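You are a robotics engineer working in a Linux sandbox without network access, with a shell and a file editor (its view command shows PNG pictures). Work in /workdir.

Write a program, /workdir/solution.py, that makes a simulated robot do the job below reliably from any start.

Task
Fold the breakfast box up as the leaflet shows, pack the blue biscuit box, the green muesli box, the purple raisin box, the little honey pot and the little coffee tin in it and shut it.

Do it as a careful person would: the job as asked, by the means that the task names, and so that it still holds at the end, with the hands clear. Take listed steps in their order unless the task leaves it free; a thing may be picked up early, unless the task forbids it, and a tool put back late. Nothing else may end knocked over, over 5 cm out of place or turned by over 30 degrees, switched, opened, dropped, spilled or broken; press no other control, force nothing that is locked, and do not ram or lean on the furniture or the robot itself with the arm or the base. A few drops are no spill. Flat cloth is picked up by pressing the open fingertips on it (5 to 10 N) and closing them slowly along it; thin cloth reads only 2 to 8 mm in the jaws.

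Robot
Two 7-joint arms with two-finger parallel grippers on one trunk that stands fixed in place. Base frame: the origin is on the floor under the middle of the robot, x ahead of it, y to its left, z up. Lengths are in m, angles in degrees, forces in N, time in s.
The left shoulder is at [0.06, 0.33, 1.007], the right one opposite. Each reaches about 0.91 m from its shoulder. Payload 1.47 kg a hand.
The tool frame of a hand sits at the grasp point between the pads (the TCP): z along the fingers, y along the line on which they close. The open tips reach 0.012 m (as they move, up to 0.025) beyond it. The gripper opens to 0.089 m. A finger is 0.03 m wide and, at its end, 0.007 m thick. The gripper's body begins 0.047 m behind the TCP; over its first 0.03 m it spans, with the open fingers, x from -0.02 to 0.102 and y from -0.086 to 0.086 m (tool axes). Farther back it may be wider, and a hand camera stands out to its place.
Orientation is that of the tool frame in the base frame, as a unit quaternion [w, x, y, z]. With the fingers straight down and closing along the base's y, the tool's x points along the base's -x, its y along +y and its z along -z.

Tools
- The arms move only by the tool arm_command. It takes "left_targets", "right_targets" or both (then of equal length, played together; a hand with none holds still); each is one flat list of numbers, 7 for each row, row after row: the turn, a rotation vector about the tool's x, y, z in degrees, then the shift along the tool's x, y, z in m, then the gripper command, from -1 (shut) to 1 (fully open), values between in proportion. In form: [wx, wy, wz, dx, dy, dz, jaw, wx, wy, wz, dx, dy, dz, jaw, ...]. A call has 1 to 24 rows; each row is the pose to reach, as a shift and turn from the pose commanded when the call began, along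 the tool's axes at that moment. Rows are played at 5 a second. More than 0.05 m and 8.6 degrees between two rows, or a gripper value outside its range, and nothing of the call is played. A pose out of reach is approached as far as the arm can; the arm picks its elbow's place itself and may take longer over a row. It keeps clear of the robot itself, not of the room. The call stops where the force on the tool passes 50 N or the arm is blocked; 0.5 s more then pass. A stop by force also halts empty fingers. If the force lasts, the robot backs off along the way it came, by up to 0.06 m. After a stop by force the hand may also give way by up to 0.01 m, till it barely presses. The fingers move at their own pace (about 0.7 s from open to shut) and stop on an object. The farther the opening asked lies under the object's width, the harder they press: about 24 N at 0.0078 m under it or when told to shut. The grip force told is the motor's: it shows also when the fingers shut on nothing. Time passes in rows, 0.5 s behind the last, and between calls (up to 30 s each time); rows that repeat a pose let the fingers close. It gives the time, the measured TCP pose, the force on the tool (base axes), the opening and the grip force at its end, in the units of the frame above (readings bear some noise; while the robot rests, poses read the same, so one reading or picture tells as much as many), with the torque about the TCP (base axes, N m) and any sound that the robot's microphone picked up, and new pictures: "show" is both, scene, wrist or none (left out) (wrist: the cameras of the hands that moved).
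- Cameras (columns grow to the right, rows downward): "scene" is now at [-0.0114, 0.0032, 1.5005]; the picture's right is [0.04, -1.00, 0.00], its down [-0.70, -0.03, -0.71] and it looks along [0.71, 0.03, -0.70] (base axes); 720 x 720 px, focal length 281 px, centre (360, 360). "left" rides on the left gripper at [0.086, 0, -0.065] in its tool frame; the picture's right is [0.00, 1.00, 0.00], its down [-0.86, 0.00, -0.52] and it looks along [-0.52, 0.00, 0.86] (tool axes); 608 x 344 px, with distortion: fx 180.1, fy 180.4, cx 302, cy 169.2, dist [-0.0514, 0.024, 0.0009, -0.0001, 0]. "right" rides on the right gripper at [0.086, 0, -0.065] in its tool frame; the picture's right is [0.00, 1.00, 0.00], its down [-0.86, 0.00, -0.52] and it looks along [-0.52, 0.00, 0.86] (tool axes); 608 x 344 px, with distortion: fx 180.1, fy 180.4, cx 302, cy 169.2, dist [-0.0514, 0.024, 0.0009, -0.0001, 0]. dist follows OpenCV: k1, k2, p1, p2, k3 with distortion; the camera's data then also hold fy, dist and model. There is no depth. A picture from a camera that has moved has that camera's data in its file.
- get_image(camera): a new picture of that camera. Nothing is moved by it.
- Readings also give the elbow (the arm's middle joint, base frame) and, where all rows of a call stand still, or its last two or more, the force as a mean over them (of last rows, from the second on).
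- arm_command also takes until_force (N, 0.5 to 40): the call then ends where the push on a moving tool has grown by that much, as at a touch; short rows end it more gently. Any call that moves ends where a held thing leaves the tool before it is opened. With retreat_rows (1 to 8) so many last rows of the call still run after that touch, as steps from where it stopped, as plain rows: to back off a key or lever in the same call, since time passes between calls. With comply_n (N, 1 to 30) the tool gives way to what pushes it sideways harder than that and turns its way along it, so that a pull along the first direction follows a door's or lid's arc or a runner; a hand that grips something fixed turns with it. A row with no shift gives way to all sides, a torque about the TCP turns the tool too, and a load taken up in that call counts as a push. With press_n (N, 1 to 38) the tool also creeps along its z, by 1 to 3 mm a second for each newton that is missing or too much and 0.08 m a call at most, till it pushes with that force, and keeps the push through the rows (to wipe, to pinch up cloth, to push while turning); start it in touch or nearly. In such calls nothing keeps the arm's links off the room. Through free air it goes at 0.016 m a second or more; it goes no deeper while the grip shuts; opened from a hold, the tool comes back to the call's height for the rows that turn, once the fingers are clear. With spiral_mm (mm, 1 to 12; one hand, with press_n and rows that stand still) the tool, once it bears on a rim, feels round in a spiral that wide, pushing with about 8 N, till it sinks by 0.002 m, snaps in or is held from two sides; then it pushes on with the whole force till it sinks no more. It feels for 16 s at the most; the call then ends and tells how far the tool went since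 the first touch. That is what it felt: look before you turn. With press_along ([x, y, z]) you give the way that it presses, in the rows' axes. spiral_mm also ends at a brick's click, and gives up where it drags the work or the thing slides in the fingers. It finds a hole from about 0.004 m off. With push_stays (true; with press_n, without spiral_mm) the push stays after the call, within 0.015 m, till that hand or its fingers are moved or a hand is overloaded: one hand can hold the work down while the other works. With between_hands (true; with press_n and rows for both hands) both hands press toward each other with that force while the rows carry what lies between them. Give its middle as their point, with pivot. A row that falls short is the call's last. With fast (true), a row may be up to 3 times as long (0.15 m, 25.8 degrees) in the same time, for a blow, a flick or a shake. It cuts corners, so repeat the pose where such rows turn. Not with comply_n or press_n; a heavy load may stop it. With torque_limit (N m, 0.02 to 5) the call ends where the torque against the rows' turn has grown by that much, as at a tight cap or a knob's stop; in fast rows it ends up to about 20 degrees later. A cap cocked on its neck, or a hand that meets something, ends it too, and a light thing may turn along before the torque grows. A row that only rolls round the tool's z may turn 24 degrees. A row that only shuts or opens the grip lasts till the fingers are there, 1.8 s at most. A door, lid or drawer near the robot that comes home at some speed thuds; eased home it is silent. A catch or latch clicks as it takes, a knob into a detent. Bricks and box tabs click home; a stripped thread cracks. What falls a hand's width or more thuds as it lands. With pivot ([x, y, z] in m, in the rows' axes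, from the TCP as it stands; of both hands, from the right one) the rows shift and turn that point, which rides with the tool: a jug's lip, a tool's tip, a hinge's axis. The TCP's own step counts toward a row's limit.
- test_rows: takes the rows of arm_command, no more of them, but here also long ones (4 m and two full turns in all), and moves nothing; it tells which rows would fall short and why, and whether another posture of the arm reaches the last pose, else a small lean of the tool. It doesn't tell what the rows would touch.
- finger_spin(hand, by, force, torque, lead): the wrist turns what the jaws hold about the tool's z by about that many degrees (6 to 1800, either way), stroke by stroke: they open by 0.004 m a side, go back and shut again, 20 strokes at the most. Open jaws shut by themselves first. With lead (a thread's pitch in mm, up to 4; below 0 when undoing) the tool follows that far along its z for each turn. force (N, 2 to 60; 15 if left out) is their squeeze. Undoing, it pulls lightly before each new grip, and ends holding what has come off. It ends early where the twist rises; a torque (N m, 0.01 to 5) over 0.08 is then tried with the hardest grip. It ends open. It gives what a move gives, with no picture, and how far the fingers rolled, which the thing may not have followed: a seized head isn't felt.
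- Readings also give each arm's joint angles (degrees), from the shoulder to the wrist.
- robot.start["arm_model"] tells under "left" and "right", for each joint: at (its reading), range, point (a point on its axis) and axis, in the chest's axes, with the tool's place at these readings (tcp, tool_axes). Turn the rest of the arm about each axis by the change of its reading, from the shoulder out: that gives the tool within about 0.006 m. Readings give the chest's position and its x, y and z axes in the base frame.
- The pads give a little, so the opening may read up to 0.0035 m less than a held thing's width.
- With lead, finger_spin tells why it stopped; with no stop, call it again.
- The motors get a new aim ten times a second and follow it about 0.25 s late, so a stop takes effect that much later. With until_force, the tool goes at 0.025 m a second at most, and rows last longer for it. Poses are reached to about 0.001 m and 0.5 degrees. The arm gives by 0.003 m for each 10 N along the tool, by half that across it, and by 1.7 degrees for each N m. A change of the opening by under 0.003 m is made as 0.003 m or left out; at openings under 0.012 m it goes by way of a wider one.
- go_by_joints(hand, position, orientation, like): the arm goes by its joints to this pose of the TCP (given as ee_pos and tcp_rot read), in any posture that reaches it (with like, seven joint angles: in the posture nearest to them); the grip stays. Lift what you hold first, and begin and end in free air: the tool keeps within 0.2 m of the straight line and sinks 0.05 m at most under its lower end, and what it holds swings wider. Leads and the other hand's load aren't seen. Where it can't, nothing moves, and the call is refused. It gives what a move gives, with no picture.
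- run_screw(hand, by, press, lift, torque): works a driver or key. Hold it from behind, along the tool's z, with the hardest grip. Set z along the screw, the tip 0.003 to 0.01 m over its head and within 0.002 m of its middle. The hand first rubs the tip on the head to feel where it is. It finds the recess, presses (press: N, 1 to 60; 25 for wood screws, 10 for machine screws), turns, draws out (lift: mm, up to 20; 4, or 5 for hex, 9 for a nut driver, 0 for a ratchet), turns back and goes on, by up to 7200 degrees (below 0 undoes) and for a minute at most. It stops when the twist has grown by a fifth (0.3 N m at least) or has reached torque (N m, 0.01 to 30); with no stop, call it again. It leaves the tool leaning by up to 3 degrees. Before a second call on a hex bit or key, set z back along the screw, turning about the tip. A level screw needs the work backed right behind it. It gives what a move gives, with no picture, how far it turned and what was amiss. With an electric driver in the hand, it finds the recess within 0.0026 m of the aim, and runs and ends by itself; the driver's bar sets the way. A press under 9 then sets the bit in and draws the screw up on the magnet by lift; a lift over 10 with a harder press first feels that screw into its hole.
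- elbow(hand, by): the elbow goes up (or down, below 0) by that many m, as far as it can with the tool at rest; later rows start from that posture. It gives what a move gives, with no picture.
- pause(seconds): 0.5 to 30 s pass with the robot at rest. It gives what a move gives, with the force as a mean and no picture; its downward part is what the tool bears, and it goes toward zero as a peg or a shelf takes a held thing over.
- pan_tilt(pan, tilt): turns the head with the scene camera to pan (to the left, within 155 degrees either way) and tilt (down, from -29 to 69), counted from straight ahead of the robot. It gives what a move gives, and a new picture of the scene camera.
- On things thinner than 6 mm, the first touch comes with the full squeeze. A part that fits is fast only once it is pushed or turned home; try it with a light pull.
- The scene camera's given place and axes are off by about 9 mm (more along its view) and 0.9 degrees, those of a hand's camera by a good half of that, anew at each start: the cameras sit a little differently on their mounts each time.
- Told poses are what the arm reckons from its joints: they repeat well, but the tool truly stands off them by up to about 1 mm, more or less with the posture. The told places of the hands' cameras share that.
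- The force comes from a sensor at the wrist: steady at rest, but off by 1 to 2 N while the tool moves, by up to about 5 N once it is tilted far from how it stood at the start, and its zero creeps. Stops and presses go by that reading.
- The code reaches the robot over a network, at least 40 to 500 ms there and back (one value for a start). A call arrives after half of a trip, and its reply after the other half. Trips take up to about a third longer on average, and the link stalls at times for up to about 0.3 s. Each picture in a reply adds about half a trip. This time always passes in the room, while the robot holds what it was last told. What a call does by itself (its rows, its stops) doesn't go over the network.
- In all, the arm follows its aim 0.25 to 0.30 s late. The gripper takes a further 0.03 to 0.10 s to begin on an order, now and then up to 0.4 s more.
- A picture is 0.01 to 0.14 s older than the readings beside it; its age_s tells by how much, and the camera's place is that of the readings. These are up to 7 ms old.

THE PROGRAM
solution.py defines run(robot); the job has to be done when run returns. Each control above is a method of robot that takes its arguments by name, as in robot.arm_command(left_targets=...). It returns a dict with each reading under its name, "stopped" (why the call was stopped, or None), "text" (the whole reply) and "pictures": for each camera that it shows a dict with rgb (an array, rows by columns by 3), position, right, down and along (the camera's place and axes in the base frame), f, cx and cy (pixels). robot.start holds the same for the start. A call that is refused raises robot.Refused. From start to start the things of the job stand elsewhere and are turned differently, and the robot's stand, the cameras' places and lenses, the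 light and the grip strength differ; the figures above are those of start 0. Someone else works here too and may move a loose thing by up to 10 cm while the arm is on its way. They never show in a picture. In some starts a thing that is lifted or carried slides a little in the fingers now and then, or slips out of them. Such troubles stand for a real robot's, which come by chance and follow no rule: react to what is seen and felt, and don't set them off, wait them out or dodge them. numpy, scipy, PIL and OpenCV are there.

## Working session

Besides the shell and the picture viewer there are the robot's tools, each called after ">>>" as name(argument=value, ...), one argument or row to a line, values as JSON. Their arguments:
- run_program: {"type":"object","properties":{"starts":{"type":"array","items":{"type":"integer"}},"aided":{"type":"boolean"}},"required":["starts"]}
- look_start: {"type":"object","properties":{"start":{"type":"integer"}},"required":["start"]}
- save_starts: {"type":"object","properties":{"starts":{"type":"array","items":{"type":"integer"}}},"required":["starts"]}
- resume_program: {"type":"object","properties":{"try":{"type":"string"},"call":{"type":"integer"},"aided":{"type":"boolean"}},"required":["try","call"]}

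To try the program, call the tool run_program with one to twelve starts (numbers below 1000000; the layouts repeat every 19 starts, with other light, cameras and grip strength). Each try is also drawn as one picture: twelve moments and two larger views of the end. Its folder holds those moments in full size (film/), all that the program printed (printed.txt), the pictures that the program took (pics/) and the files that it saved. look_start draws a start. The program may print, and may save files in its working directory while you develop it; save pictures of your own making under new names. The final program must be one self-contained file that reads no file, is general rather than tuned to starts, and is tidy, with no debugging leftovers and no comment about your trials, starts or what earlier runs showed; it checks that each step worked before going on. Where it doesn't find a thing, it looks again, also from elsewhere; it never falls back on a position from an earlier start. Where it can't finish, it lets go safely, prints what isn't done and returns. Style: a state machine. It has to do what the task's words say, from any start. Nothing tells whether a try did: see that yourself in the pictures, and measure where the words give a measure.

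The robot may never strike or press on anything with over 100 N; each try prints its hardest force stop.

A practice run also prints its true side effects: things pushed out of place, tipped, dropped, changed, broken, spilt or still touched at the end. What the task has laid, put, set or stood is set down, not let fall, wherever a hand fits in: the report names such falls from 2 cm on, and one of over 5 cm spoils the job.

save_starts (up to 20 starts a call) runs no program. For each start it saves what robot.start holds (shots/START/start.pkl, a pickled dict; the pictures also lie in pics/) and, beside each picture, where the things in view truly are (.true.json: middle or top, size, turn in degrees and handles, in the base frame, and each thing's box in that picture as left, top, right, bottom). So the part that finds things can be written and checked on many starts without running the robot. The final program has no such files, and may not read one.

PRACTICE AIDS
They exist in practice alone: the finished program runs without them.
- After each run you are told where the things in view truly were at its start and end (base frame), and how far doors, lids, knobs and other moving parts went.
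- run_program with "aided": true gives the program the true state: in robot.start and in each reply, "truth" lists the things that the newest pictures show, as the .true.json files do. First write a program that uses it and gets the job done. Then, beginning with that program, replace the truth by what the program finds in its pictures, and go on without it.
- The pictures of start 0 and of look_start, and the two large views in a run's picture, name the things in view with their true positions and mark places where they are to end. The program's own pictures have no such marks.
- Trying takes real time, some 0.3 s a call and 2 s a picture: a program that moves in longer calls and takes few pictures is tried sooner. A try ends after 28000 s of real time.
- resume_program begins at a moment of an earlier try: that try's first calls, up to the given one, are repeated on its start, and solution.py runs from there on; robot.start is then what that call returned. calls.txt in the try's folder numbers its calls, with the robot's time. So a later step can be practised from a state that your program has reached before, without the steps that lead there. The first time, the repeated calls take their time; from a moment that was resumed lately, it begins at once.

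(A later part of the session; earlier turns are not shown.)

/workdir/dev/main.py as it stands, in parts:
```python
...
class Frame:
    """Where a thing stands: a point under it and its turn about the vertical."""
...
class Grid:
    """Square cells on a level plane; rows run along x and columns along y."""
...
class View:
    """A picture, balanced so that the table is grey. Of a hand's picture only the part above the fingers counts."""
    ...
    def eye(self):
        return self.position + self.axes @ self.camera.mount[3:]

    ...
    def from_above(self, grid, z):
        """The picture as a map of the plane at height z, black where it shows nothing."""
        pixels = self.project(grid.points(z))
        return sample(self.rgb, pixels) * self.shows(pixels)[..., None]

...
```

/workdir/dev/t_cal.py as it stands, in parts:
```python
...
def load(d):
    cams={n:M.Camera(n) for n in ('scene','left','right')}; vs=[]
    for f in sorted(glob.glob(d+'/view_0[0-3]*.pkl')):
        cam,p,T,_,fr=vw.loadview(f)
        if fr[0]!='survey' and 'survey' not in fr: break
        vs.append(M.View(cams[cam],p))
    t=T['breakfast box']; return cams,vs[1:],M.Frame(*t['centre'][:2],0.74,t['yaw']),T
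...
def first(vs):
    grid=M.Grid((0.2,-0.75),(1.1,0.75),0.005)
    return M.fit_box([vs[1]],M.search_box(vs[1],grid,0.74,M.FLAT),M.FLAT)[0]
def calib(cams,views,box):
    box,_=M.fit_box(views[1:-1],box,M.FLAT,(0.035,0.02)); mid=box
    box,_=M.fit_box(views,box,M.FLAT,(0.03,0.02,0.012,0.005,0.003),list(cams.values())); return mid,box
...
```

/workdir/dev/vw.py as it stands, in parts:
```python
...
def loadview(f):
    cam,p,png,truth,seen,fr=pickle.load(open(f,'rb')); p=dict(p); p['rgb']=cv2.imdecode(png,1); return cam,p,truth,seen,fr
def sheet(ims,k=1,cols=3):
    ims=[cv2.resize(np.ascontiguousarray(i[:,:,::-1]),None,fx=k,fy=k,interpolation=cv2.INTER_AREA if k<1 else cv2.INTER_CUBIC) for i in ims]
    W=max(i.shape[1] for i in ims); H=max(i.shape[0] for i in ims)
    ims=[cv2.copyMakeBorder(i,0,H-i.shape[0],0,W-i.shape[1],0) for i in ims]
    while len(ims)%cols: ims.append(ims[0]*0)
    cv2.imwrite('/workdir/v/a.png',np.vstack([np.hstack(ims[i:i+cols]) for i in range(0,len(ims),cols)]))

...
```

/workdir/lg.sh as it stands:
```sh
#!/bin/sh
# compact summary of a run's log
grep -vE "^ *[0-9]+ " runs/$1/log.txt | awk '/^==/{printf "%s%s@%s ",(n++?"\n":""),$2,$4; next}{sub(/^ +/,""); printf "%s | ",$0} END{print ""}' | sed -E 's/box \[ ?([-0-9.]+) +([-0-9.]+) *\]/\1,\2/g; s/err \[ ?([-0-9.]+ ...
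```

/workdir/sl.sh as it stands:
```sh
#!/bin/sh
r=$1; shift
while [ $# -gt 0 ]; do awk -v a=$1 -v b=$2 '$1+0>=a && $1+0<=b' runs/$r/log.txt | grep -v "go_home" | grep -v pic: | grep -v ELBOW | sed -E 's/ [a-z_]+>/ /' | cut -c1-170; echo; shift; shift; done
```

>>> run_program(
  starts=[57,70,56,64],
  aided=true,
)

```text
start 57: the program ran to its end; ended at 1636 s after 567 calls; force stops 0; side effects: none; picture: runs/038_start57/film.png
truly, at the start (base frame, m): breakfast box middle [0.688, -0.184, 0.741], turned 69.0 degrees; blue biscuit box middle [0.635, 0.131, 0.75], turned -9.0 degrees; breakfast box inside top [0.686, -0.183, 0.743], turned 69.0 degrees; green muesli box middle [0.705, -0.433, 0.75], turned 91.0 degrees; purple raisin box middle [0.58, 0.374, 0.749], turned -167.0 degrees; little honey pot middle [0.623, -0.404, 0.75], turned 122.0 degrees; little coffee tin middle [0.615, 0.241, 0.75], turned -127.0 degrees; breakfast box left lid wing middle [0.477, -0.227, 0.741], turned to 0.0 degrees (shut 90.0, open 0.0); breakfast box left back ear middle [0.557, -0.269, 0.741], turned to 0.0 degrees (shut 90.0, open 0.0); breakfast box lid flap middle [0.445, -0.091, 0.741], turned to 0.0 degrees (shut 90.0, open 0.0); breakfast box lid middle [0.521, -0.12, 0.741], turned to -0.0 degrees (shut 90.0, open 0.0); breakfast box back wall middle [0.602, -0.151, 0.741], turned to -0.0 degrees (shut 90.0, open 0.0); breakfast box left side middle [0.642, -0.302, 0.741], turned to 0.0 degrees (shut 90.0, open 0.0); breakfast box right lid wing middle [0.56, -0.011, 0.741], turned to 0.0 degrees (shut 90.0, open 0.0)
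truly, at the end (base frame, m): breakfast box middle [0.559, -0.106, 0.741], turned -1.0 degrees; blue biscuit box middle [0.516, -0.081, 0.753], turned 0.0 degrees; breakfast box inside top [0.559, -0.104, 0.743], turned -1.0 degrees; green muesli box middle [0.607, -0.086, 0.753], turned -1.0 degrees; purple raisin box middle [0.559, -0.132, 0.752], turned 179.0 degrees; little honey pot middle [0.621, -0.135, 0.753], turned 91.0 degrees; little coffee tin middle [0.497, -0.129, 0.753], turned 171.0 degrees; breakfast box wall top middle [0.558, -0.169, 0.792], turned to 83.6 degrees (shut 90.0, open 0.0); breakfast box left lid wing middle [0.461, -0.101, 0.776], turned to 87.7 degrees (shut 90.0, open 0.0); breakfast box left side middle [0.457, -0.105, 0.767], turned to 89.0 degrees (shut 90.0, open 0.0); breakfast box front wall middle [0.558, -0.173, 0.767], turned to 89.4 degrees (shut 90.0, open 0.0); breakfast box lid flap middle [0.558, -0.161, 0.776], turned to 89.1 degrees (shut 90.0, open 0.0); breakfast box inner wall middle [0.558, -0.165, 0.768], turned to 95.6 degrees (shut 90.0, open 0.0); breakfast box lid middle [0.559, -0.098, 0.794], turned to 90.1 degrees (shut 90.0, open 0.0)
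truly, parts that move: breakfast box left lid wing turns from 90 (shut) to 0 (open) degrees: 0 at the start, 0 to 148 on the way, 87.7 at the end; breakfast box left back ear turns from 90 (shut) to 0 (open) degrees: 0 at the start, -1.1 to 152.6 on the way, 89.4 at the end; breakfast box lid flap turns from 90 (shut) to 0 (open) degrees: 0 at the start, 0 to 104.4 on the way, 89.1 at the end; breakfast box lid turns from 90 (shut) to 0 (open) degrees: -0 at the start, -0.3 to 90.1 on the way, 90.1 at the end; breakfast box back wall turns from 90 (shut) to 0 (open) degrees: -0 at the start, -0.8 to 90.5 on the way, 87.3 at the end; breakfast box left side turns from 90 (shut) to 0 (open) degrees: 0 at the start, 0 to 134.8 on the way, 89 at the end; breakfast box right lid wing turns from 90 (shut) to 0 (open) degrees: 0 at the start, 0 to 144.9 on the way, 87.7 at the end; breakfast box front wall turns from 90 (shut) to 0 (open) degrees: -0 at the start, -0.1 to 90.6 on the way, 89.4 at the end

start 70: the program ran to its end; ended at 1236 s after 445 calls; force stops 0; side effects: none; picture: runs/038_start70/film.png
truly, at the start (base frame, m): breakfast box middle [0.633, -0.192, 0.741], turned 2.0 degrees; blue biscuit box middle [0.546, 0.18, 0.75], turned -77.0 degrees; breakfast box inside top [0.633, -0.191, 0.743], turned 2.0 degrees; green muesli box middle [0.762, -0.481, 0.75], turned 56.0 degrees; purple raisin box middle [0.676, 0.22, 0.749], turned 17.0 degrees; little honey pot middle [0.552, -0.433, 0.75], turned -21.0 degrees; little coffee tin middle [0.565, 0.356, 0.75], turned 105.0 degrees; breakfast box left lid wing middle [0.513, -0.014, 0.741], turned to 0.0 degrees (shut 90.0, open 0.0); breakfast box lid flap middle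 [0.626, 0.068, 0.741], turned to 0.0 degrees (shut 90.0, open 0.0); breakfast box left front ear middle [0.509, -0.288, 0.741], turned to -0.0 degrees (shut 90.0, open 0.0); breakfast box left side middle [0.506, -0.196, 0.741], turned to 0.0 degrees (shut 90.0, open 0.0); breakfast box lid middle [0.628, -0.014, 0.741], turned to -0.0 degrees (shut 90.0, open 0.0); breakfast box left back ear middle [0.504, -0.105, 0.741], turned to 0.0 degrees (shut 90.0, open 0.0); breakfast box front wall middle [0.636, -0.284, 0.741], turned to -0.0 degrees (shut 90.0, open 0.0); breakfast box wall top middle [0.636, -0.313, 0.741], turned to -0.0 degrees (shut 90.0, open 0.0); breakfast box inner wall middle [0.637, -0.34, 0.741], turned to -0.0 degrees (shut 90.0, open 0.0)
truly, at the end (base frame, m): breakfast box middle [0.554, -0.105, 0.741], turned 0.0 degrees; blue biscuit box middle [0.514, -0.079, 0.753], turned -179.0 degrees; breakfast box inside top [0.554, -0.103, 0.743], turned 0.0 degrees; green muesli box middle [0.603, -0.081, 0.753], turned 0.0 degrees; purple raisin box middle [0.557, -0.127, 0.752], turned 0.0 degrees; little honey pot middle [0.617, -0.132, 0.753], turned -52.0 degrees; little coffee tin middle [0.494, -0.128, 0.753], turned 45.0 degrees; breakfast box wall top middle [0.554, -0.168, 0.792], turned to 86.4 degrees (shut 90.0, open 0.0); breakfast box left side middle [0.453, -0.105, 0.767], turned to 89.3 degrees (shut 90.0, open 0.0); breakfast box left lid wing middle [0.457, -0.1, 0.773], turned to 88.8 degrees (shut 90.0, open 0.0); breakfast box front wall middle [0.554, -0.172, 0.767], turned to 89.4 degrees (shut 90.0, open 0.0); breakfast box inner wall middle [0.554, -0.165, 0.767], turned to 92.7 degrees (shut 90.0, open 0.0);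 breakfast box lid flap middle [0.554, -0.16, 0.77], turned to 86.9 degrees (shut 90.0, open 0.0); breakfast box lid middle [0.554, -0.098, 0.791], turned to 92.8 degrees (shut 90.0, open 0.0)
truly, parts that move: breakfast box left lid wing turns from 90 (shut) to 0 (open) degrees: 0 at the start, 0 to 150.6 on the way, 88.8 at the end; breakfast box lid flap turns from 90 (shut) to 0 (open) degrees: 0 at the start, 0 to 104.9 on the way, 86.9 at the end; breakfast box left front ear turns from 90 (shut) to 0 (open) degrees: -0 at the start, -0.7 to 142.7 on the way, 89.6 at the end; breakfast box left side turns from 90 (shut) to 0 (open) degrees: 0 at the start, 0 to 134.5 on the way, 89.3 at the end; breakfast box lid turns from 90 (shut) to 0 (open) degrees: -0 at the start, -0 to 92.8 on the way, 92.8 at the end; breakfast box left back ear turns from 90 (shut) to 0 (open) degrees: 0 at the start, -0.6 to 151.7 on the way, 89.5 at the end; breakfast box front wall turns from 90 (shut) to 0 (open) degrees: -0 at the start, -0.1 to 90.7 on the way, 89.4 at the end; breakfast box wall top turns from 90 (shut) to 0 (open) degrees: -0 at the start, -0 to 97.6 on the way, 86.4 at the end

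start 56: the program ran to its end; ended at 1294 s after 448 calls; force stops 0; side effects: none; picture: runs/038_start56/film.png
truly, at the start (base frame, m): breakfast box middle [0.6, -0.204, 0.741], turned 153.0 degrees; blue biscuit box middle [0.629, 0.071, 0.75], turned 133.0 degrees; breakfast box inside top [0.599, -0.206, 0.743], turned 153.0 degrees; green muesli box middle [0.719, -0.528, 0.75], turned 98.0 degrees; purple raisin box middle [0.718, 0.039, 0.749], turned 41.0 degrees; little honey pot middle [0.411, -0.489, 0.75], turned -41.0 degrees; little coffee tin middle [0.423, 0.042, 0.75], turned 68.0 degrees; breakfast box lid flap middle [0.482, -0.436, 0.741], turned to 0.0 degrees (shut 90.0, open 0.0); breakfast box lid middle [0.519, -0.363, 0.741], turned to -0.0 degrees (shut 90.0, open 0.0); breakfast box right lid wing middle [0.415, -0.313, 0.741], turned to 0.0 degrees (shut 90.0, open 0.0); breakfast box left lid wing middle [0.621, -0.418, 0.741], turned to 0.0 degrees (shut 90.0, open 0.0); breakfast box back wall middle [0.559, -0.286, 0.741], turned to -0.0 degrees (shut 90.0, open 0.0); breakfast box right back ear middle [0.446, -0.228, 0.741], turned to 0.0 degrees (shut 90.0, open 0.0); breakfast box left back ear middle [0.671, -0.343, 0.741], turned to 0.0 degrees (shut 90.0, open 0.0); breakfast box right side middle [0.487, -0.147, 0.741], turned to 0.0 degrees (shut 90.0, open 0.0); breakfast box left side middle [0.713, -0.262, 0.741], turned to 0.0 degrees (shut 90.0, open 0.0)
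truly, at the end (base frame, m): breakfast box middle [0.489, -0.105, 0.741], turned -1.0 degrees; blue biscuit box middle [0.447, -0.082, 0.753], turned -2.0 degrees; breakfast box inside top [0.489, -0.104, 0.743], turned -1.0 degrees; green muesli box middle [0.537, -0.083, 0.753], turned 180.0 degrees; purple raisin box middle [0.49, -0.131, 0.752], turned -1.0 degrees; little honey pot middle [0.552, -0.131, 0.753], turned -71.0 degrees; little coffee tin middle [0.428, -0.131, 0.753], turned 9.0 degrees; breakfast box wall top middle [0.488, -0.169, 0.792], turned to 87.3 degrees (shut 90.0, open 0.0); breakfast box front wall middle [0.488, -0.172, 0.767], turned to 89.4 degrees (shut 90.0, open 0.0); breakfast box inner wall middle [0.488, -0.165, 0.767], turned to 91.8 degrees (shut 90.0, open 0.0); breakfast box lid flap middle [0.488, -0.16, 0.772], turned to 87.4 degrees (shut 90.0, open 0.0); breakfast box left side middle [0.387, -0.104, 0.767], turned to 89.3 degrees (shut 90.0, open 0.0); breakfast box left lid wing middle [0.391, -0.1, 0.773], turned to 88.2 degrees (shut 90.0, open 0.0); breakfast box lid middle [0.489, -0.098, 0.792], turned to 92.1 degrees (shut 90.0, open 0.0); breakfast box left back ear middle [0.415, -0.041, 0.767], turned to 89.4 degrees (shut 90.0, open 0.0)
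truly, parts that move: breakfast box lid flap turns from 90 (shut) to 0 (open) degrees: 0 at the start, 0 to 105 on the way, 87.4 at the end; breakfast box lid turns from 90 (shut) to 0 (open) degrees: -0 at the start, -0 to 92.1 on the way, 92.1 at the end; breakfast box right lid wing turns from 90 (shut) to 0 (open) degrees: 0 at the start, 0 to 150.4 on the way, 88.7 at the end; breakfast box left lid wing turns from 90 (shut) to 0 (open) degrees: 0 at the start, 0 to 149.1 on the way, 88.2 at the end; breakfast box back wall turns from 90 (shut) to 0 (open) degrees: -0 at the start, -0.4 to 90.5 on the way, 87.4 at the end; breakfast box right back ear turns from 90 (shut) to 0 (open) degrees: 0 at the start, -1.7 to 153.9 on the way, 89.4 at the end; breakfast box left back ear turns from 90 (shut) to 0 (open) degrees: 0 at the start, -1.3 to 150.9 on the way, 89.4 at the end; breakfast box right side turns from 90 (shut) to 0 (open) degrees: 0 at the start, 0 to 135.2 on the way, 89.2 at the end

start 64: the program ran to its end; ended at 1463 s after 589 calls; force stops 0; side effects: none; picture: runs/038_start64/film.png
truly, at the start (base frame, m): breakfast box middle [0.59, 0.08, 0.741], turned -86.0 degrees; blue biscuit box middle [0.678, 0.437, 0.75], turned 5.0 degrees; breakfast box inside top [0.592, 0.08, 0.743], turned -86.0 degrees; green muesli box middle [0.602, -0.195, 0.75], turned 162.0 degrees; purple raisin box middle [0.699, 0.347, 0.749], turned -15.0 degrees; little honey pot middle [0.511, -0.354, 0.75], turned 139.0 degrees; little coffee tin middle [0.463, 0.362, 0.75], turned 91.0 degrees; breakfast box left front ear middle [0.488, 0.199, 0.741], turned to -0.0 degrees (shut 90.0, open 0.0); breakfast box left side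 middle [0.581, 0.206, 0.741], turned to 0.0 degrees (shut 90.0, open 0.0); breakfast box left back ear middle [0.672, 0.213, 0.741], turned to 0.0 degrees (shut 90.0, open 0.0); breakfast box right front ear middle [0.507, -0.053, 0.741], turned to -0.0 degrees (shut 90.0, open 0.0); breakfast box front wall middle [0.499, 0.073, 0.741], turned to -0.0 degrees (shut 90.0, open 0.0); breakfast box wall top middle [0.47, 0.071, 0.741], turned to -0.0 degrees (shut 90.0, open 0.0); breakfast box inner wall middle [0.443, 0.069, 0.741], turned to -0.0 degrees (shut 90.0, open 0.0); breakfast box right side middle [0.6, -0.046, 0.741], turned to 0.0 degrees (shut 90.0, open 0.0); breakfast box left lid wing middle [0.762, 0.209, 0.741], turned to 0.0 degrees (shut 90.0, open 0.0)
truly, at the end (base frame, m): breakfast box middle [0.523, -0.002, 0.741], turned -60.0 degrees; blue biscuit box middle [0.523, 0.046, 0.753], turned -60.0 degrees; breakfast box inside top [0.525, -0.001, 0.743], turned -60.0 degrees; green muesli box middle [0.57, -0.031, 0.753], turned 121.0 degrees; purple raisin box middle [0.502, -0.015, 0.752], turned -60.0 degrees; little honey pot middle [0.537, -0.071, 0.753], turned 58.0 degrees; little coffee tin middle [0.463, 0.362, 0.75], turned 91.0 degrees; breakfast box left lid wing middle [0.596, 0.154, 0.831], turned to 88.7 degrees (shut 90.0, open 0.0); breakfast box left side middle [0.472, 0.086, 0.767], turned to 89.2 degrees (shut 90.0, open 0.0)
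truly, parts that move: breakfast box left front ear turns from 90 (shut) to 0 (open) degrees: -0 at the start, -3.1 to 143.1 on the way, 89.6 at the end; breakfast box left side turns from 90 (shut) to 0 (open) degrees: 0 at the start, 0 to 136 on the way, 89.2 at the end; breakfast box left back ear turns from 90 (shut) to 0 (open) degrees: 0 at the start, -3.1 to 152.7 on the way, 88.6 at the end; breakfast box right front ear turns from 90 (shut) to 0 (open) degrees: -0 at the start, -2.3 to 144.9 on the way, 89.6 at the end; breakfast box front wall turns from 90 (shut) to 0 (open) degrees: -0 at the start, -0.5 to 90.7 on the way, 89.4 at the end; breakfast box wall top turns from 90 (shut) to 0 (open) degrees: -0 at the start, -0 to 98.2 on the way, 87.1 at the end; breakfast box inner wall turns from 90 (shut) to 0 (open) degrees: -0 at the start, -0 to 109 on the way, 92.1 at the end; breakfast box right side turns from 90 (shut) to 0 (open) degrees: 0 at the start, 0 to 135.6 on the way, 89.2 at the end
```

```bash
cd /workdir; cp dev/main.py v/main_038.py; ./lg.sh 038_start57 | cut -c1-260; echo; ./lg.sh 038_start64 | cut -c1-260
```

```text
table 0.7425 | sides@28 0.688,-0.183 69.0 e(0.6,0.9) 0.0 | 
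sides@49 0.688,-0.182 69.1 e(-0.3,0.4) 0.1 lS=81/79 | 
sides@64 0.688,-0.181 69.1 e(-0.1,0.7) 0.1 | 
sides@76 0.559,-0.102 -30.4 e(-0.5,1.1) -0.4 | 
sides@95 0.558,-0.101 -30.6 e(0.7,1.6) 0.4 rS=80/80 | 
ears@101 
ears@106 0.56,-0.1 -0.3 e(-0.8,1.8) -0.3 | 
ears@127 0.561,-0.101 -0.3 e(-0.1,1.2) -0.3 rfE=82/84 lfE=86/85 | 
ears@140 0.561,-0.101 -0.3 e(-0.3,0.8) -0.3 | 
ears@152 0.542,-0.039 -0.5 e(0.2,0.8) 0.5 | 
ears@173 0.543,-0.039 -0.5 e(0.7,1.) 0.5 rbE=84/88 lbE=85/89 | 
front_wall@179 
front_wall@210 0.544,-0.039 -0.7 e(0.7,0.9) 0.3 FW=89/89 WT=87/91 IW=90/88 rS=90/89 rfE=98/90 lS=91/90 lfE=98/90 | 
lid_edges@216 
lid_edges@230 0.544,-0.041 -0.5 e(0.2,0.3) 0.5 FL=42/45 | 
lid_edges@254 0.545,-0.041 0.1 e(0.9,-0.7) 0.1 rW=85/86 | 
lid_edges@266 0.619,-0.161 -0.2 e(-0.2,0.3) -0.2 | 
lid_edges@286 0.618,-0.161 -0.3 e(0.5,-0.1) -0.3 lW=88/88 | 
back_wall@293 
back_wall@307 0.619,-0.162 -0.7 e(0.,-0.) 0.3 BW=43/44 lbE=85/89 | 
packing@313 
packing@322 0.619,-0.162 -0.6 e(0.3,-0.1) 0.4 lbE=85/89 | 
packing@335 0.62,-0.162 -0.6 e(0.8,-0.5) 0.4 lbE=85/89 | 
packing@344 0.561,-0.041 -75.2 e(0.1,-0.3) -0.2 | 
packing@359 0.561,-0.041 -75.2 e(0.4,-0.3) -0.2 | 
packing@372 0.561,-0.042 -75.3 e(0.2,-0.6) -0.3 | 
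shutting@374 
shutting@379 0.56,-0.101 -0.5 e(0.3,-0.5) -0.5 | 
packing@385 
packing@390 0.562,-0.04 -75.3 e(0.6,0.3) -0.3 | 
shutting@393 
shutting@398 0.561,-0.101 -0.5 e(1.2,-0.9) -0.5 WT=90/86 | 
packing@403 
packing@408 0.561,-0.04 -75.5 e(0.5,-1.1) -0.5 WT=90/85 IW=90/94 | 
shutting@411 
shutting@416 0.561,-0.101 -0.4 e(0.9,-0.6) -0.4 WT=90/85 IW=90/94 | 
packing@421 
packing@426 0.561,-0.04 -75.0 e(0.3,-0.9) 0.0 WT=90/85 IW=90/94 | 
shutting@430 
shutting@435 0.56,-0.101 -0.1 e(0.2,-0.8) -0.1 WT=90/84 IW=90/95 | 
packing@440 
packing@445 0.56,-0.04 -75.1 e(-0.6,-0.4) -0.1 WT=90/84 IW=90/95 | 
shutting@448 
shutting@453 0.561,-0.1 -0.3 e(0.9,-0.4) -0.3 WT=90/84 IW=90/95 | 
packing@458 
packing@463 0.561,-0.041 -75.2 e(0.3,-0.8) -0.2 WT=90/84 IW=90/95 | 
shutting@467 
shutting@472 0.561,-0.1 -0.3 e(0.4,-0.1) -0.3 WT=90/84 IW=90/95 | 
packing@477 
packing@482 0.561,-0.04 -75.1 e(0.2,-0.2) -0.1 WT=90/84 IW=90/95 | 
shutting@485 
shutting@490 0.562,-0.1 -0.4 e(1.,-0.3) -0.4 WT=90/84 IW=90/95 | 
packing@495 
packing@500 0.562,-0.04 -75.3 e(-0.3,-0.7) -0.3 WT=90/84 IW=90/95 | 
shutting@503 
shutting@508 0.561,-0.1 -0.4 e(1.,-0.2) -0.4 WT=90/84 IW=90/95 | 
packing@513 
packing@518 0.562,-0.04 -75.3 e(-0.1,-0.9) -0.3 WT=90/84 IW=90/95 | 
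packing@533 0.562,-0.04 -75.2 e(-0.2,-0.9) -0.2 WT=90/84 IW=90/95 | 
shutting@535 
shutting@540 0.56,-0.102 -0.3 e(1.3,-0.6) -0.3 WT=90/84 IW=90/96 | 
shutting@561 0.559,-0.105 -0.6 e(0.2,1.1) 0.4 WT=90/84 IW=90/96 BW=87/87 LID=90/90 FL=54/89 rbE=84/89 lbE=85/89 | The box is folded, packed and shut. | end t=1636 real=3616 cpu=86 | 

table 0.7405 | sides@28 0.59,0.081 -85.7 e(0.1,0.7) 0.3 | 
sides@46 0.591,0.081 -85.4 e(0.,-0.3) 0.6 rS=81/80 | 
sides@68 0.592,0.079 -85.3 e(-0.5,-0.1) 0.7 lS=80/80 | 
ears@76 
ears@84 0.592,0.079 -85.3 e(-0.4,-0.5) 0.7 | 
ears@97 0.491,-0.13 -0.1 e(0.5,1.4) -0.1 | 
ears@120 0.49,-0.13 -0.1 e(0.4,0.) -0.1 rfE=84/85 lfE=84/83 | 
ears@143 0.49,-0.13 -0.1 e(0.3,-0.1) -0.1 rbE=86/89 lbE=86/89 | 
front_wall@150 Trouble in locking the front wall: the right hand has not got hold | 
front_wall@158 0.49,-0.13 -0.1 e(0.2,0.3) -0.1 | 
front_wall@170 0.49,-0.13 -0.1 e(0.3,-0.) -0.1 | 
front_wall@205 0.491,-0.131 -0.3 e(1.1,-0.1) -0.3 FW=89/89 WT=87/92 IW=90/88 rS=90/89 rfE=97/90 lS=90/89 lfE=98/90 | 
lid_edges@210 
lid_edges@222 0.492,-0.134 -0.1 e(0.7,-0.8) -0.1 FL=39/45 | 
lid_edges@242 0.492,-0.134 0.4 e(0.4,-0.6) 0.4 FL=39/44 rW=85/87 | 
lid_edges@254 0.571,-0.132 0.2 e(0.5,-0.6) 0.2 FL=39/44 | 
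lid_edges@274 0.571,-0.132 0.1 e(0.7,-0.5) 0.1 FL=39/44 lW=88/89 | 
back_wall@281 
back_wall@294 0.571,-0.135 0.1 e(0.3,-0.8) 0.1 BW=43/43 FL=39/44 | 
packing@300 
packing@306 0.53,-0.001 -59.9 e(-1.1,-1.7) 0.1 FL=39/44 | Trouble in packing the things: the blue biscuit box slipped out of the fingers | 
packing@322 0.53,-0.001 -59.9 e(-1.2,-1.6) 0.1 FL=39/44 | 
packing@335 0.53,-0.001 -59.9 e(-1.1,-1.8) 0.1 FL=39/44 | 
packing@348 0.53,-0.001 -59.9 e(-1.7,-0.9) 0.1 FL=39/44 | 
packing@357 0.489,0.079 -90.0 e(-2.4,-1.2) -0.0 FL=39/44 | 
packing@371 0.489,0.079 -90.1 e(-2.3,-1.2) -0.1 FL=39/44 | 
packing@387 0.489,0.079 -90.1 e(-2.2,-1.2) -0.1 FL=39/44 | 
packing@400 0.529,-0.001 -60.1 e(-0.6,-1.1) -0.1 FL=39/44 | Trouble in packing the things: something is in the way of the left hand | 
packing@427 0.525,-0.002 -59.7 e(-0.9,-1.1) 0.3 FL=39/44 | Trouble in packing the things: something is in the way of the left hand | 
packing@456 0.522,-0.003 -59.7 e(-0.7,-0.9) 0.3 FL=39/44 | Trouble in packing the things: the little coffee tin is not where it was | 
packing@483 0.522,-0.003 -59.7 e(-0.7,-1.2) 0.3 FL=39/44 | Trouble in packing the things: the little coffee tin is not where it was | 
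packing@509 0.522,-0.003 -59.7 e(-0.9,-1.) 0.3 FL=39/44 | Trouble in packing the things: the little coffee tin is not where it was | 
packing@537 0.522,-0.003 -59.7 e(-0.8,-1.2) 0.3 FL=39/44 | Trouble in packing the things: the little coffee tin is not where it was | 
packing@563 0.522,-0.003 -59.7 e(-0.9,-0.8) 0.3 FL=39/44 | Trouble in packing the things: the little coffee tin is not where it was | Not done: packing the things, shutting the lid. | end t=1463 real=3071 cpu=87 | 
```

```bash
cd /workdir; ./sl.sh 038_start57 6 11 372 392 513 535; ./sl.sh 038_start64 150 170 306 325
```

```text
  6 travel r(0,0,49) F(0,0,0) w0 box(-6,11,1;-0,0)
  7 feel r(0,0,5) F(0,0,1) w0  ## stopped in row 14 (right hand): touch
  8 bear r(0,0,5) F(0,1,8) w0
  9 feel_table r(-1,1,49) F(0,0,0) w0

372 set_down l(0,-24,92) F(0,0,0) w56
373 travel l(-45,40,210) F(0,0,0) w89
375 travel r(-60,42,75) F(0,0,0) w40 box(1,59,-2;-75,0)
376 feel r(-60,42,31) F(0,0,0) w40
377 bring_box r(-60,42,29) F(0,0,2) w10 IW=93
378 bring_box r(1,-63,29) F(1,1,2) w10 box(-0,0,-1;0,0) biscuit(-42,26,10;0,0) muesli(47,23,10;-1,0) honey(61,-27,10;92,0) raisin(-0,-24,9;179,0)
379 bring_box r(0,-63,98) F(0,0,0) w34
382 travel r(-45,40,210) F(0,0,0) w89
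386 travel r(119,-33,75) F(0,0,0) w40 box(58,-16,-2;75,0)
387 feel r(119,-32,31) F(0,0,0) w40
388 bring_box r(119,-32,29) F(0,-1,5) w10
389 bring_box r(0,-62,29) F(0,-2,3) w10 box(0,1,-2;0,0) biscuit(-43,26,10;0,0) muesli(47,24,10;0,0) honey(61,-26,10;92,0) raisin(-0,-23,9;-180,0)
390 bring_box r(0,-63,99) F(0,0,0) w34
392 travel l(-45,41,211) F(0,0,0) w89

514 travel r(118,-32,75) F(0,0,0) w40 box(58,-16,-2;75,0)
515 feel r(118,-32,31) F(0,0,0) w40
516 bring_box r(118,-30,30) F(0,2,2) w10
517 bring_box r(-1,-62,29) F(1,-1,5) w10 box(-1,2,-2;0,0) biscuit(-43,26,10;1,0) muesli(47,22,10;-1,0) honey(62,-27,10;92,0) raisin(-0,-24,9;-180,0)
518 bring_box r(0,-63,98) F(0,0,0) w34
521 travel l(-46,41,211) F(0,0,0) w89
525 travel l(-484,198,100) F(-1,0,0) w57
527 travel l(-486,200,101) F(0,0,0) w57
528 feel l(-486,199,11) F(0,0,0) w57
529 carry l(-486,199,9) F(0,0,1) w38
530 carry l(-181,-5,78) F(0,0,0) w38 coffee(-180,-5,76;172,1)
531 carry l(-62,-24,77) F(-1,0,0) w38 coffee(-62,-24,76;172,1)
532 feel l(-62,-24,12) F(0,0,1) w38 coffee(-62,-24,10;172,0)  ## stopped in row 18 (left hand): touch
533 set_down l(-63,-24,93) F(0,0,0) w44
534 travel l(-45,40,210) F(0,0,0) w89

151 travel r(24,-222,100) F(0,0,0) w55
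153 travel r(22,-224,101) F(0,0,0) w55
154 feel r(21,-224,11) F(0,0,0) w55 honey(-50,-221,9;147,0)
155 carry r(21,-224,8) F(0,0,0) w26
156 recover r(22,-224,79) F(0,0,0) w38
159 travel r(-45,39,210) F(0,0,0) w89
163 travel r(-48,-221,102) F(0,0,0) w55
165 travel r(-50,-222,102) F(0,0,0) w55
166 feel r(-50,-222,12) F(0,0,0) w55
167 carry r(-50,-222,9) F(0,0,0) w36
168 carry r(-40,-350,37) F(0,0,-1) w36 honey(-41,-350,37;147,0)
169 feel r(-40,-351,9) F(0,0,0) w36 honey(-41,-350,9;147,0)  ## stopped in row 9 (right hand): touch
170 set_down r(-41,-350,90) F(0,0,0) w42

306 bring_box r(0,-63,97) F(-1,1,0) w34
309 travel l(-45,40,215) F(1,-1,0) w89
313 travel l(-303,347,105) F(0,-1,0) w89
315 travel l(-305,346,105) F(0,-1,1) w89
316 feel l(-304,346,15) F(1,-1,0) w89
317 carry l(-304,346,9) F(1,0,1) w70
318 carry l(-180,-5,54) F(0,-1,0) w60 biscuit(-187,16,9;4,0)  ## stopped in row 24 (left hand): the held thing left the tool
319 feel l(-180,-5,20) F(0,0,1) w60  ## stopped in row 11 (left hand): touch
320 recover l(-180,-6,93) F(0,0,0) w72
323 travel l(-46,40,214) F(1,-1,1) w89
```

```bash
cd /workdir; ./sl.sh 038_start64 387 428; ./lg.sh 038_start70 | grep -iE "trouble|table|end t"; ./lg.sh 038_start56 | grep -iE "trouble|table|end t"; ls runs/038_start64 | grep -E "view_(39|4[0-2])"
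```

```text
387 set_down r(63,-24,92) F(0,0,0) w42
391 travel l(-44,38,209) F(0,0,0) w88
392 travel l(-45,41,210) F(1,-1,1) w88
396 travel l(-121,-52,76) F(0,0,1) w40 box(-89,6,0;-30,0)
397 feel l(-121,-52,32) F(0,-1,1) w40
398 bring_box l(-120,-51,30) F(0,-1,4) w10 box(-90,4,0;-30,0) muesli(-36,0,12;150,0)
399 bring_box l(1,-62,30) F(-1,-1,3) w10 box(0,0,1;0,0) biscuit(-42,24,12;0,0) muesli(48,25,12;-180,0) honey(63,-24,12;117,0) raisin(0,-25,11;0,0)
400 bring_box l(0,-63,99) F(0,-1,0) w34 WT=87
401 travel l(-46,41,211) F(0,0,1) w88
411 travel l(-362,215,259) F(0,-1,0) w88
413 travel l(-128,81,260) F(0,-1,1) w88
416 travel r(367,-203,258) F(0,0,-1) w88
418 travel r(133,-69,259) F(0,0,-1) w88
421 travel l(11,-28,104) F(0,-1,0) w56
423 travel l(11,-25,105) F(0,0,1) w56
424 feel l(12,-26,22) F(0,-1,2) w57 box(-1,0,0;0,0)  ## stopped in row 23 (left hand): touch
425 recover l(11,-26,95) F(0,0,0) w69 box(-2,-3,0;0,0) biscuit(-44,20,12;0,0) muesli(47,21,12;-180,0) honey(63,-26,12;117,0) raisin(-1,-28,11;0,0)
428 travel l(-45,38,210) F(0,-1,0) w89

table 0.7402 | sides@30 0.633,-0.192 1.7 e(-0.,-0.1) -0.3 | 
shutting@441 0.556,-0.104 0.1 e(2.2,0.8) 0.1 BW=87/88 LID=92/93 FL=48/87 rbE=85/90 lbE=85/90 | The box is folded, packed and shut. | end t=1236 real=2592 cpu=71 | 
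table 0.7403 | sides@28 0.599,-0.204 153.1 e(-0.8,0.) 0.1 | 
shutting@442 0.49,-0.106 -0.4 e(1.3,-0.8) 0.6 BW=87/87 LID=92/92 FL=48/87 | The box is folded, packed and shut. | end t=1294 real=2708 cpu=65 | 
view_393_left.pkl
view_395_scene.pkl
view_402_left.pkl
view_404_scene.pkl
view_405_scene.pkl
view_406_scene.pkl
view_407_scene.pkl
view_408_scene.pkl
view_409_scene.pkl
view_410_scene.pkl
view_412_left.pkl
view_414_left.pkl
view_417_right.pkl
view_419_right.pkl
view_422_left.pkl
view_429_left.pkl
```

```bash
cd /workdir; python3 - <<'E'
import sys; sys.path.insert(0,'dev')
import vw,numpy as np
ims=[]
for f in ('038_start64/view_404_scene','038_start64/view_412_left','038_start64/view_419_right','038_start57/view_374_left'):
    im=vw.loadview('runs/'+f+'.pkl')[1]['rgb']
    ims.append(im[180:524,60:668] if 'scene' in f else im)
vw.sheet(ims,1.4,2)
E
```

```text
(no output)
```

View /workdir/v/a.png

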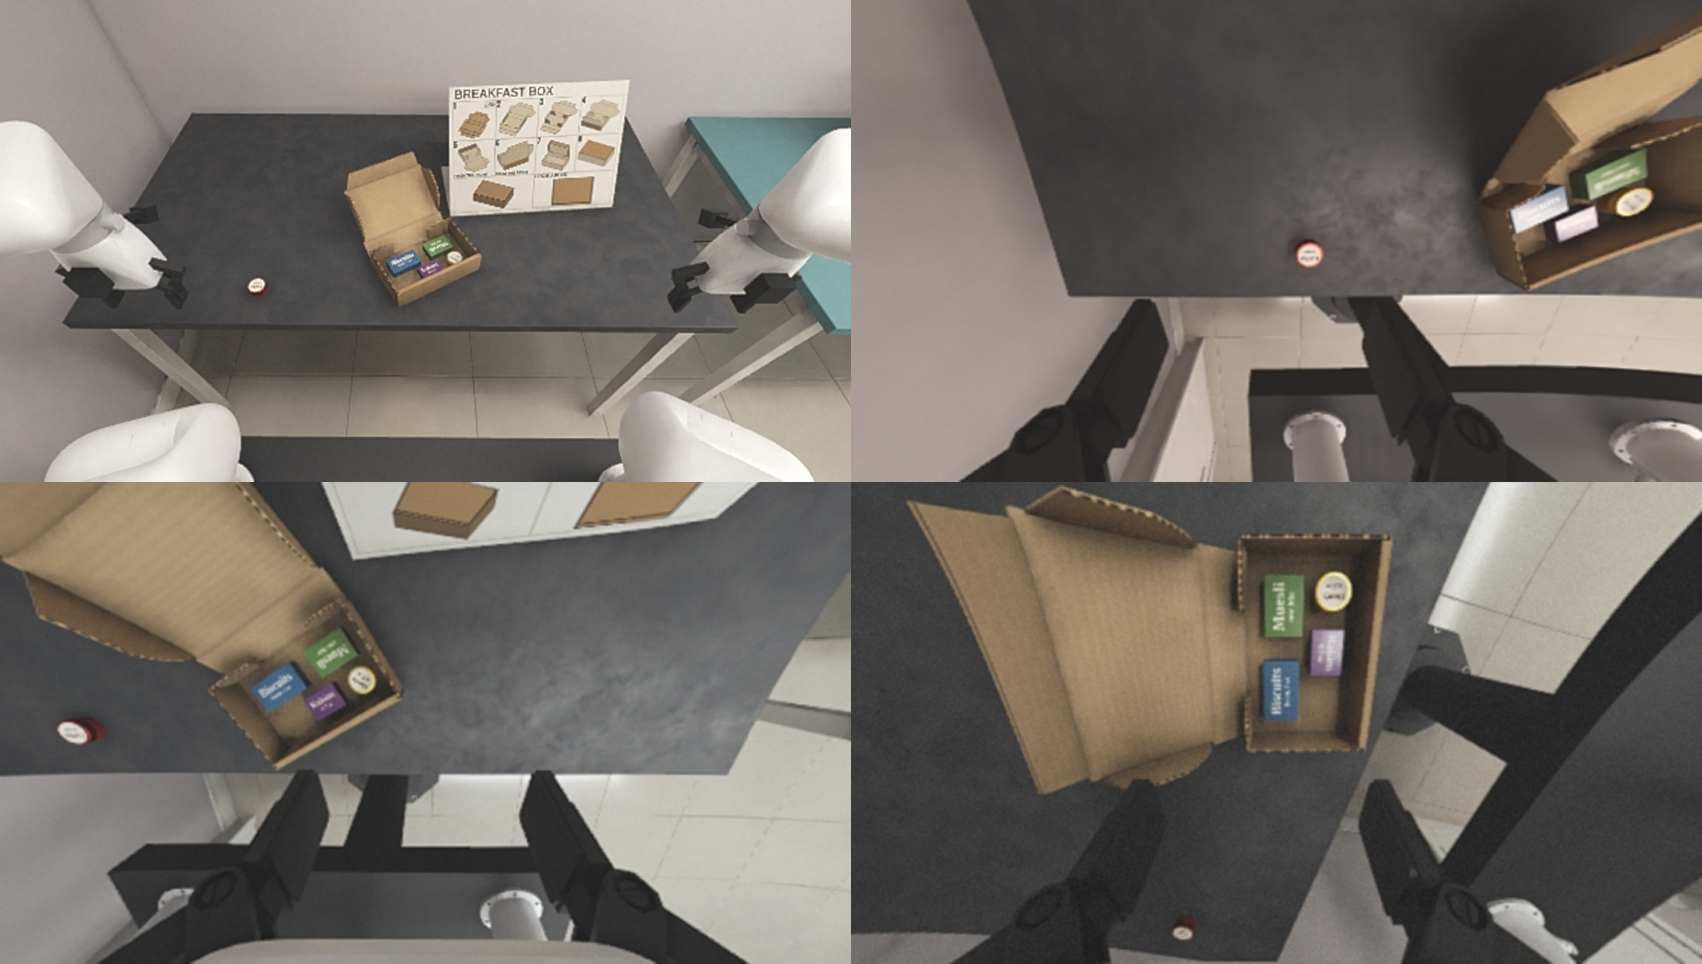

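```bash
cd /workdir; cat > dev/t_th.py <<'E'
import sys,glob,pickle; sys.path.insert(0,'/workdir/dev'); sys.dont_write_bytecode=True
import main as M,vw,numpy as np,cv2,t_cal
def cams_of(d):
    fs=sorted(glob.glob(d+'/look_*.pkl'))
    if fs and int(d.split('/')[-1][:3])>=38: return pickle.load(open(fs[-1],'rb'))[3]
    C=pickle.load(open('/workdir/dev/cams.pkl','rb')) if glob.glob('/workdir/dev/cams.pkl') else {}
    if d not in C:
        cams,vs,tb,T=t_cal.load(d); t_cal.calib(cams,vs[1:],t_cal.first(vs)); C[d]=cams; pickle.dump(C,open('/workdir/dev/cams.pkl','wb'))
    return C[d]
def views(pat):
    for d in sorted(glob.glob('/workdir/runs/'+pat)):
        if '035_start37' in d: continue
        cams=cams_of(d)
        for f in sorted(glob.glob(d+'/view_*.pkl')):
            cam,p,T,seen,fr=vw.loadview(f); yield f[14:],M.View(cams[cam],p),T,seen,fr
def frame(T,th):
    t=T[th.name]; return M.Frame(*t['centre'][:2],t['centre'][2]-th.height/2,t['yaw'])
if __name__=='__main__':
    P={th:[] for th in M.THINGS}
    for f,v,T,seen,fr in views('03[5678]_*'):
        if not v.camera.on_hand: continue
        for th in M.THINGS:
            if th.name not in seen: continue
            p=frame(T,th); g=M.Grid(p.origin-0.04,p.origin+0.04,0.001); rgb=v.from_above(g,p.origin[2]+th.height)
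            if not rgb.any(-1).all() or np.linalg.norm((v.eye()-p.origin)[:2])>0.2: continue
            P[th].append((rgb[30:50,30:50].min(-1).mean()/v.tone,np.clip(rgb,0,255).astype(np.uint8)))
    ims=[]
    for th,L in P.items():
        L.sort(key=lambda x:-x[0]); print(th.colour,len(L)); idx=list(range(0,24,2))+list(np.linspace(24,len(L)-1,6).astype(int)); ims+=[L[i][1] for i in idx]
    vw.sheet(ims,1.2,18)
E
python3 dev/t_th.py
```

```text
blue 66
green 106
purple 72
gold 93
red 23Traceback (most recent call last):
  File "/workdir/dev/t_th.py", line 29, in <module>
    L.sort(key=lambda x:-x[0]); print(th.colour,len(L)); idx=list(range(0,24,2))+list(np.linspace(24,len(L)-1,6).astype(int)); ims+=[L[i][1] for i in idx]
                                                                                                                                     ~^^^
IndexError: list index out of range
```

View /workdir/v/a.png

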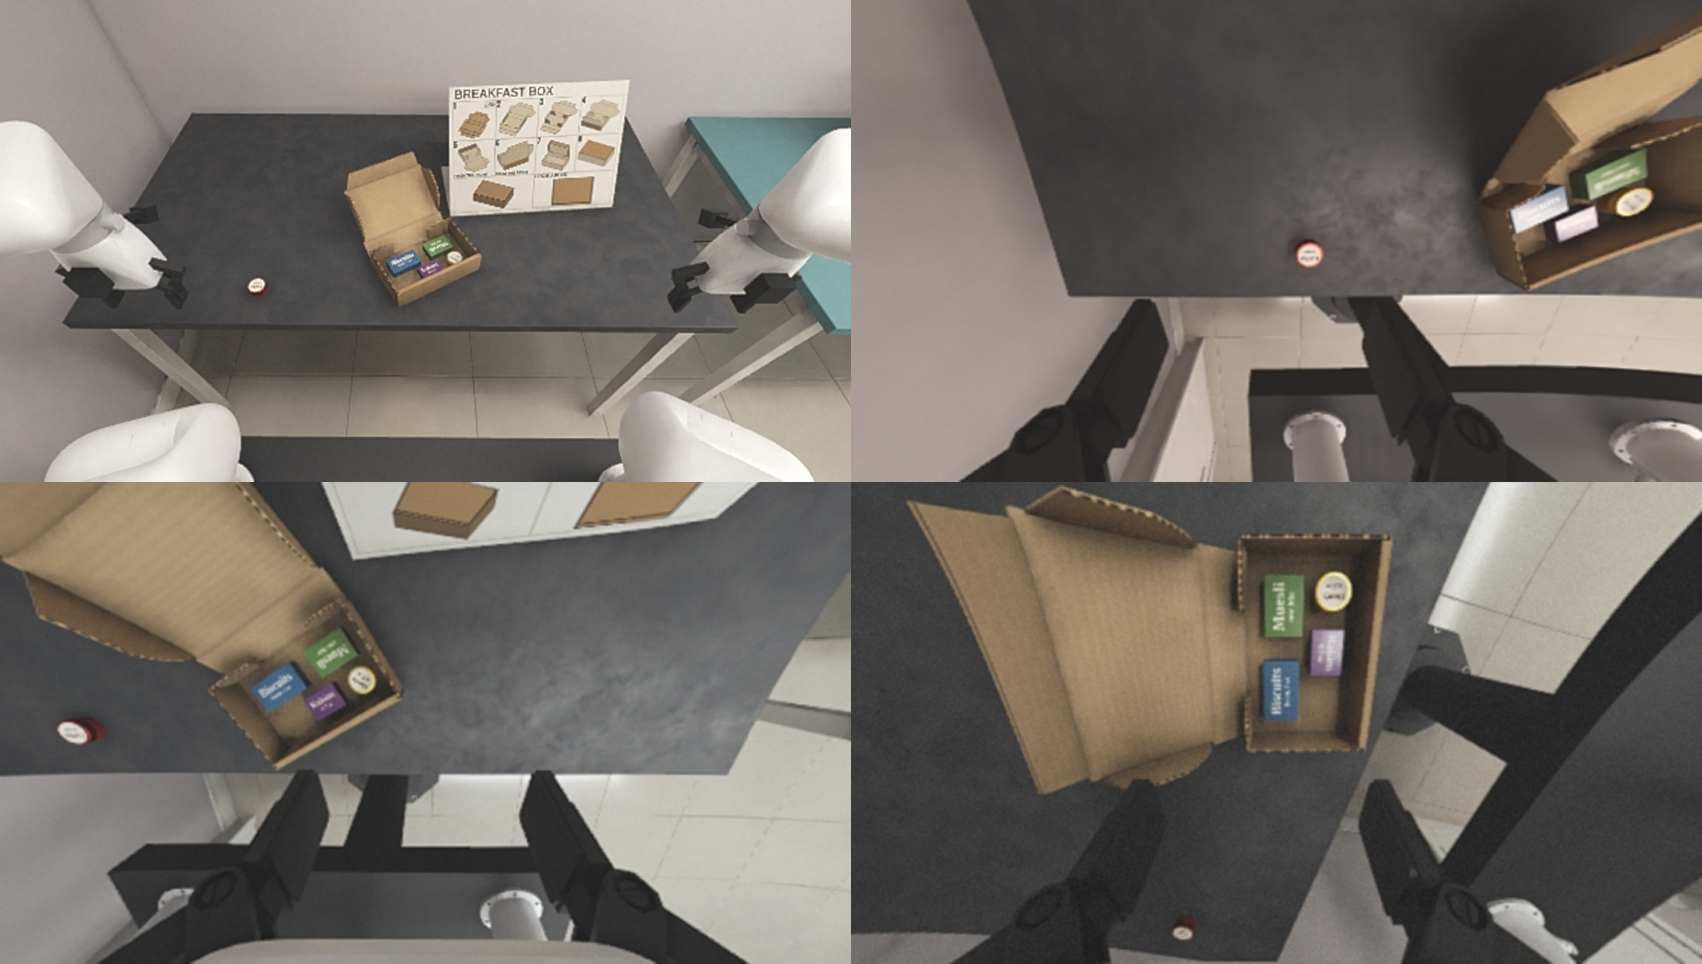

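```bash
cd /workdir; sed -i 's/ims+=\[L\[i\]\[1\] for i in idx\]/ims+=[L[min(i,len(L)-1)][1] for i in idx]/' dev/t_th.py; python3 dev/t_th.py
```

```text
blue 66
green 106
purple 72
gold 93
red 23
```

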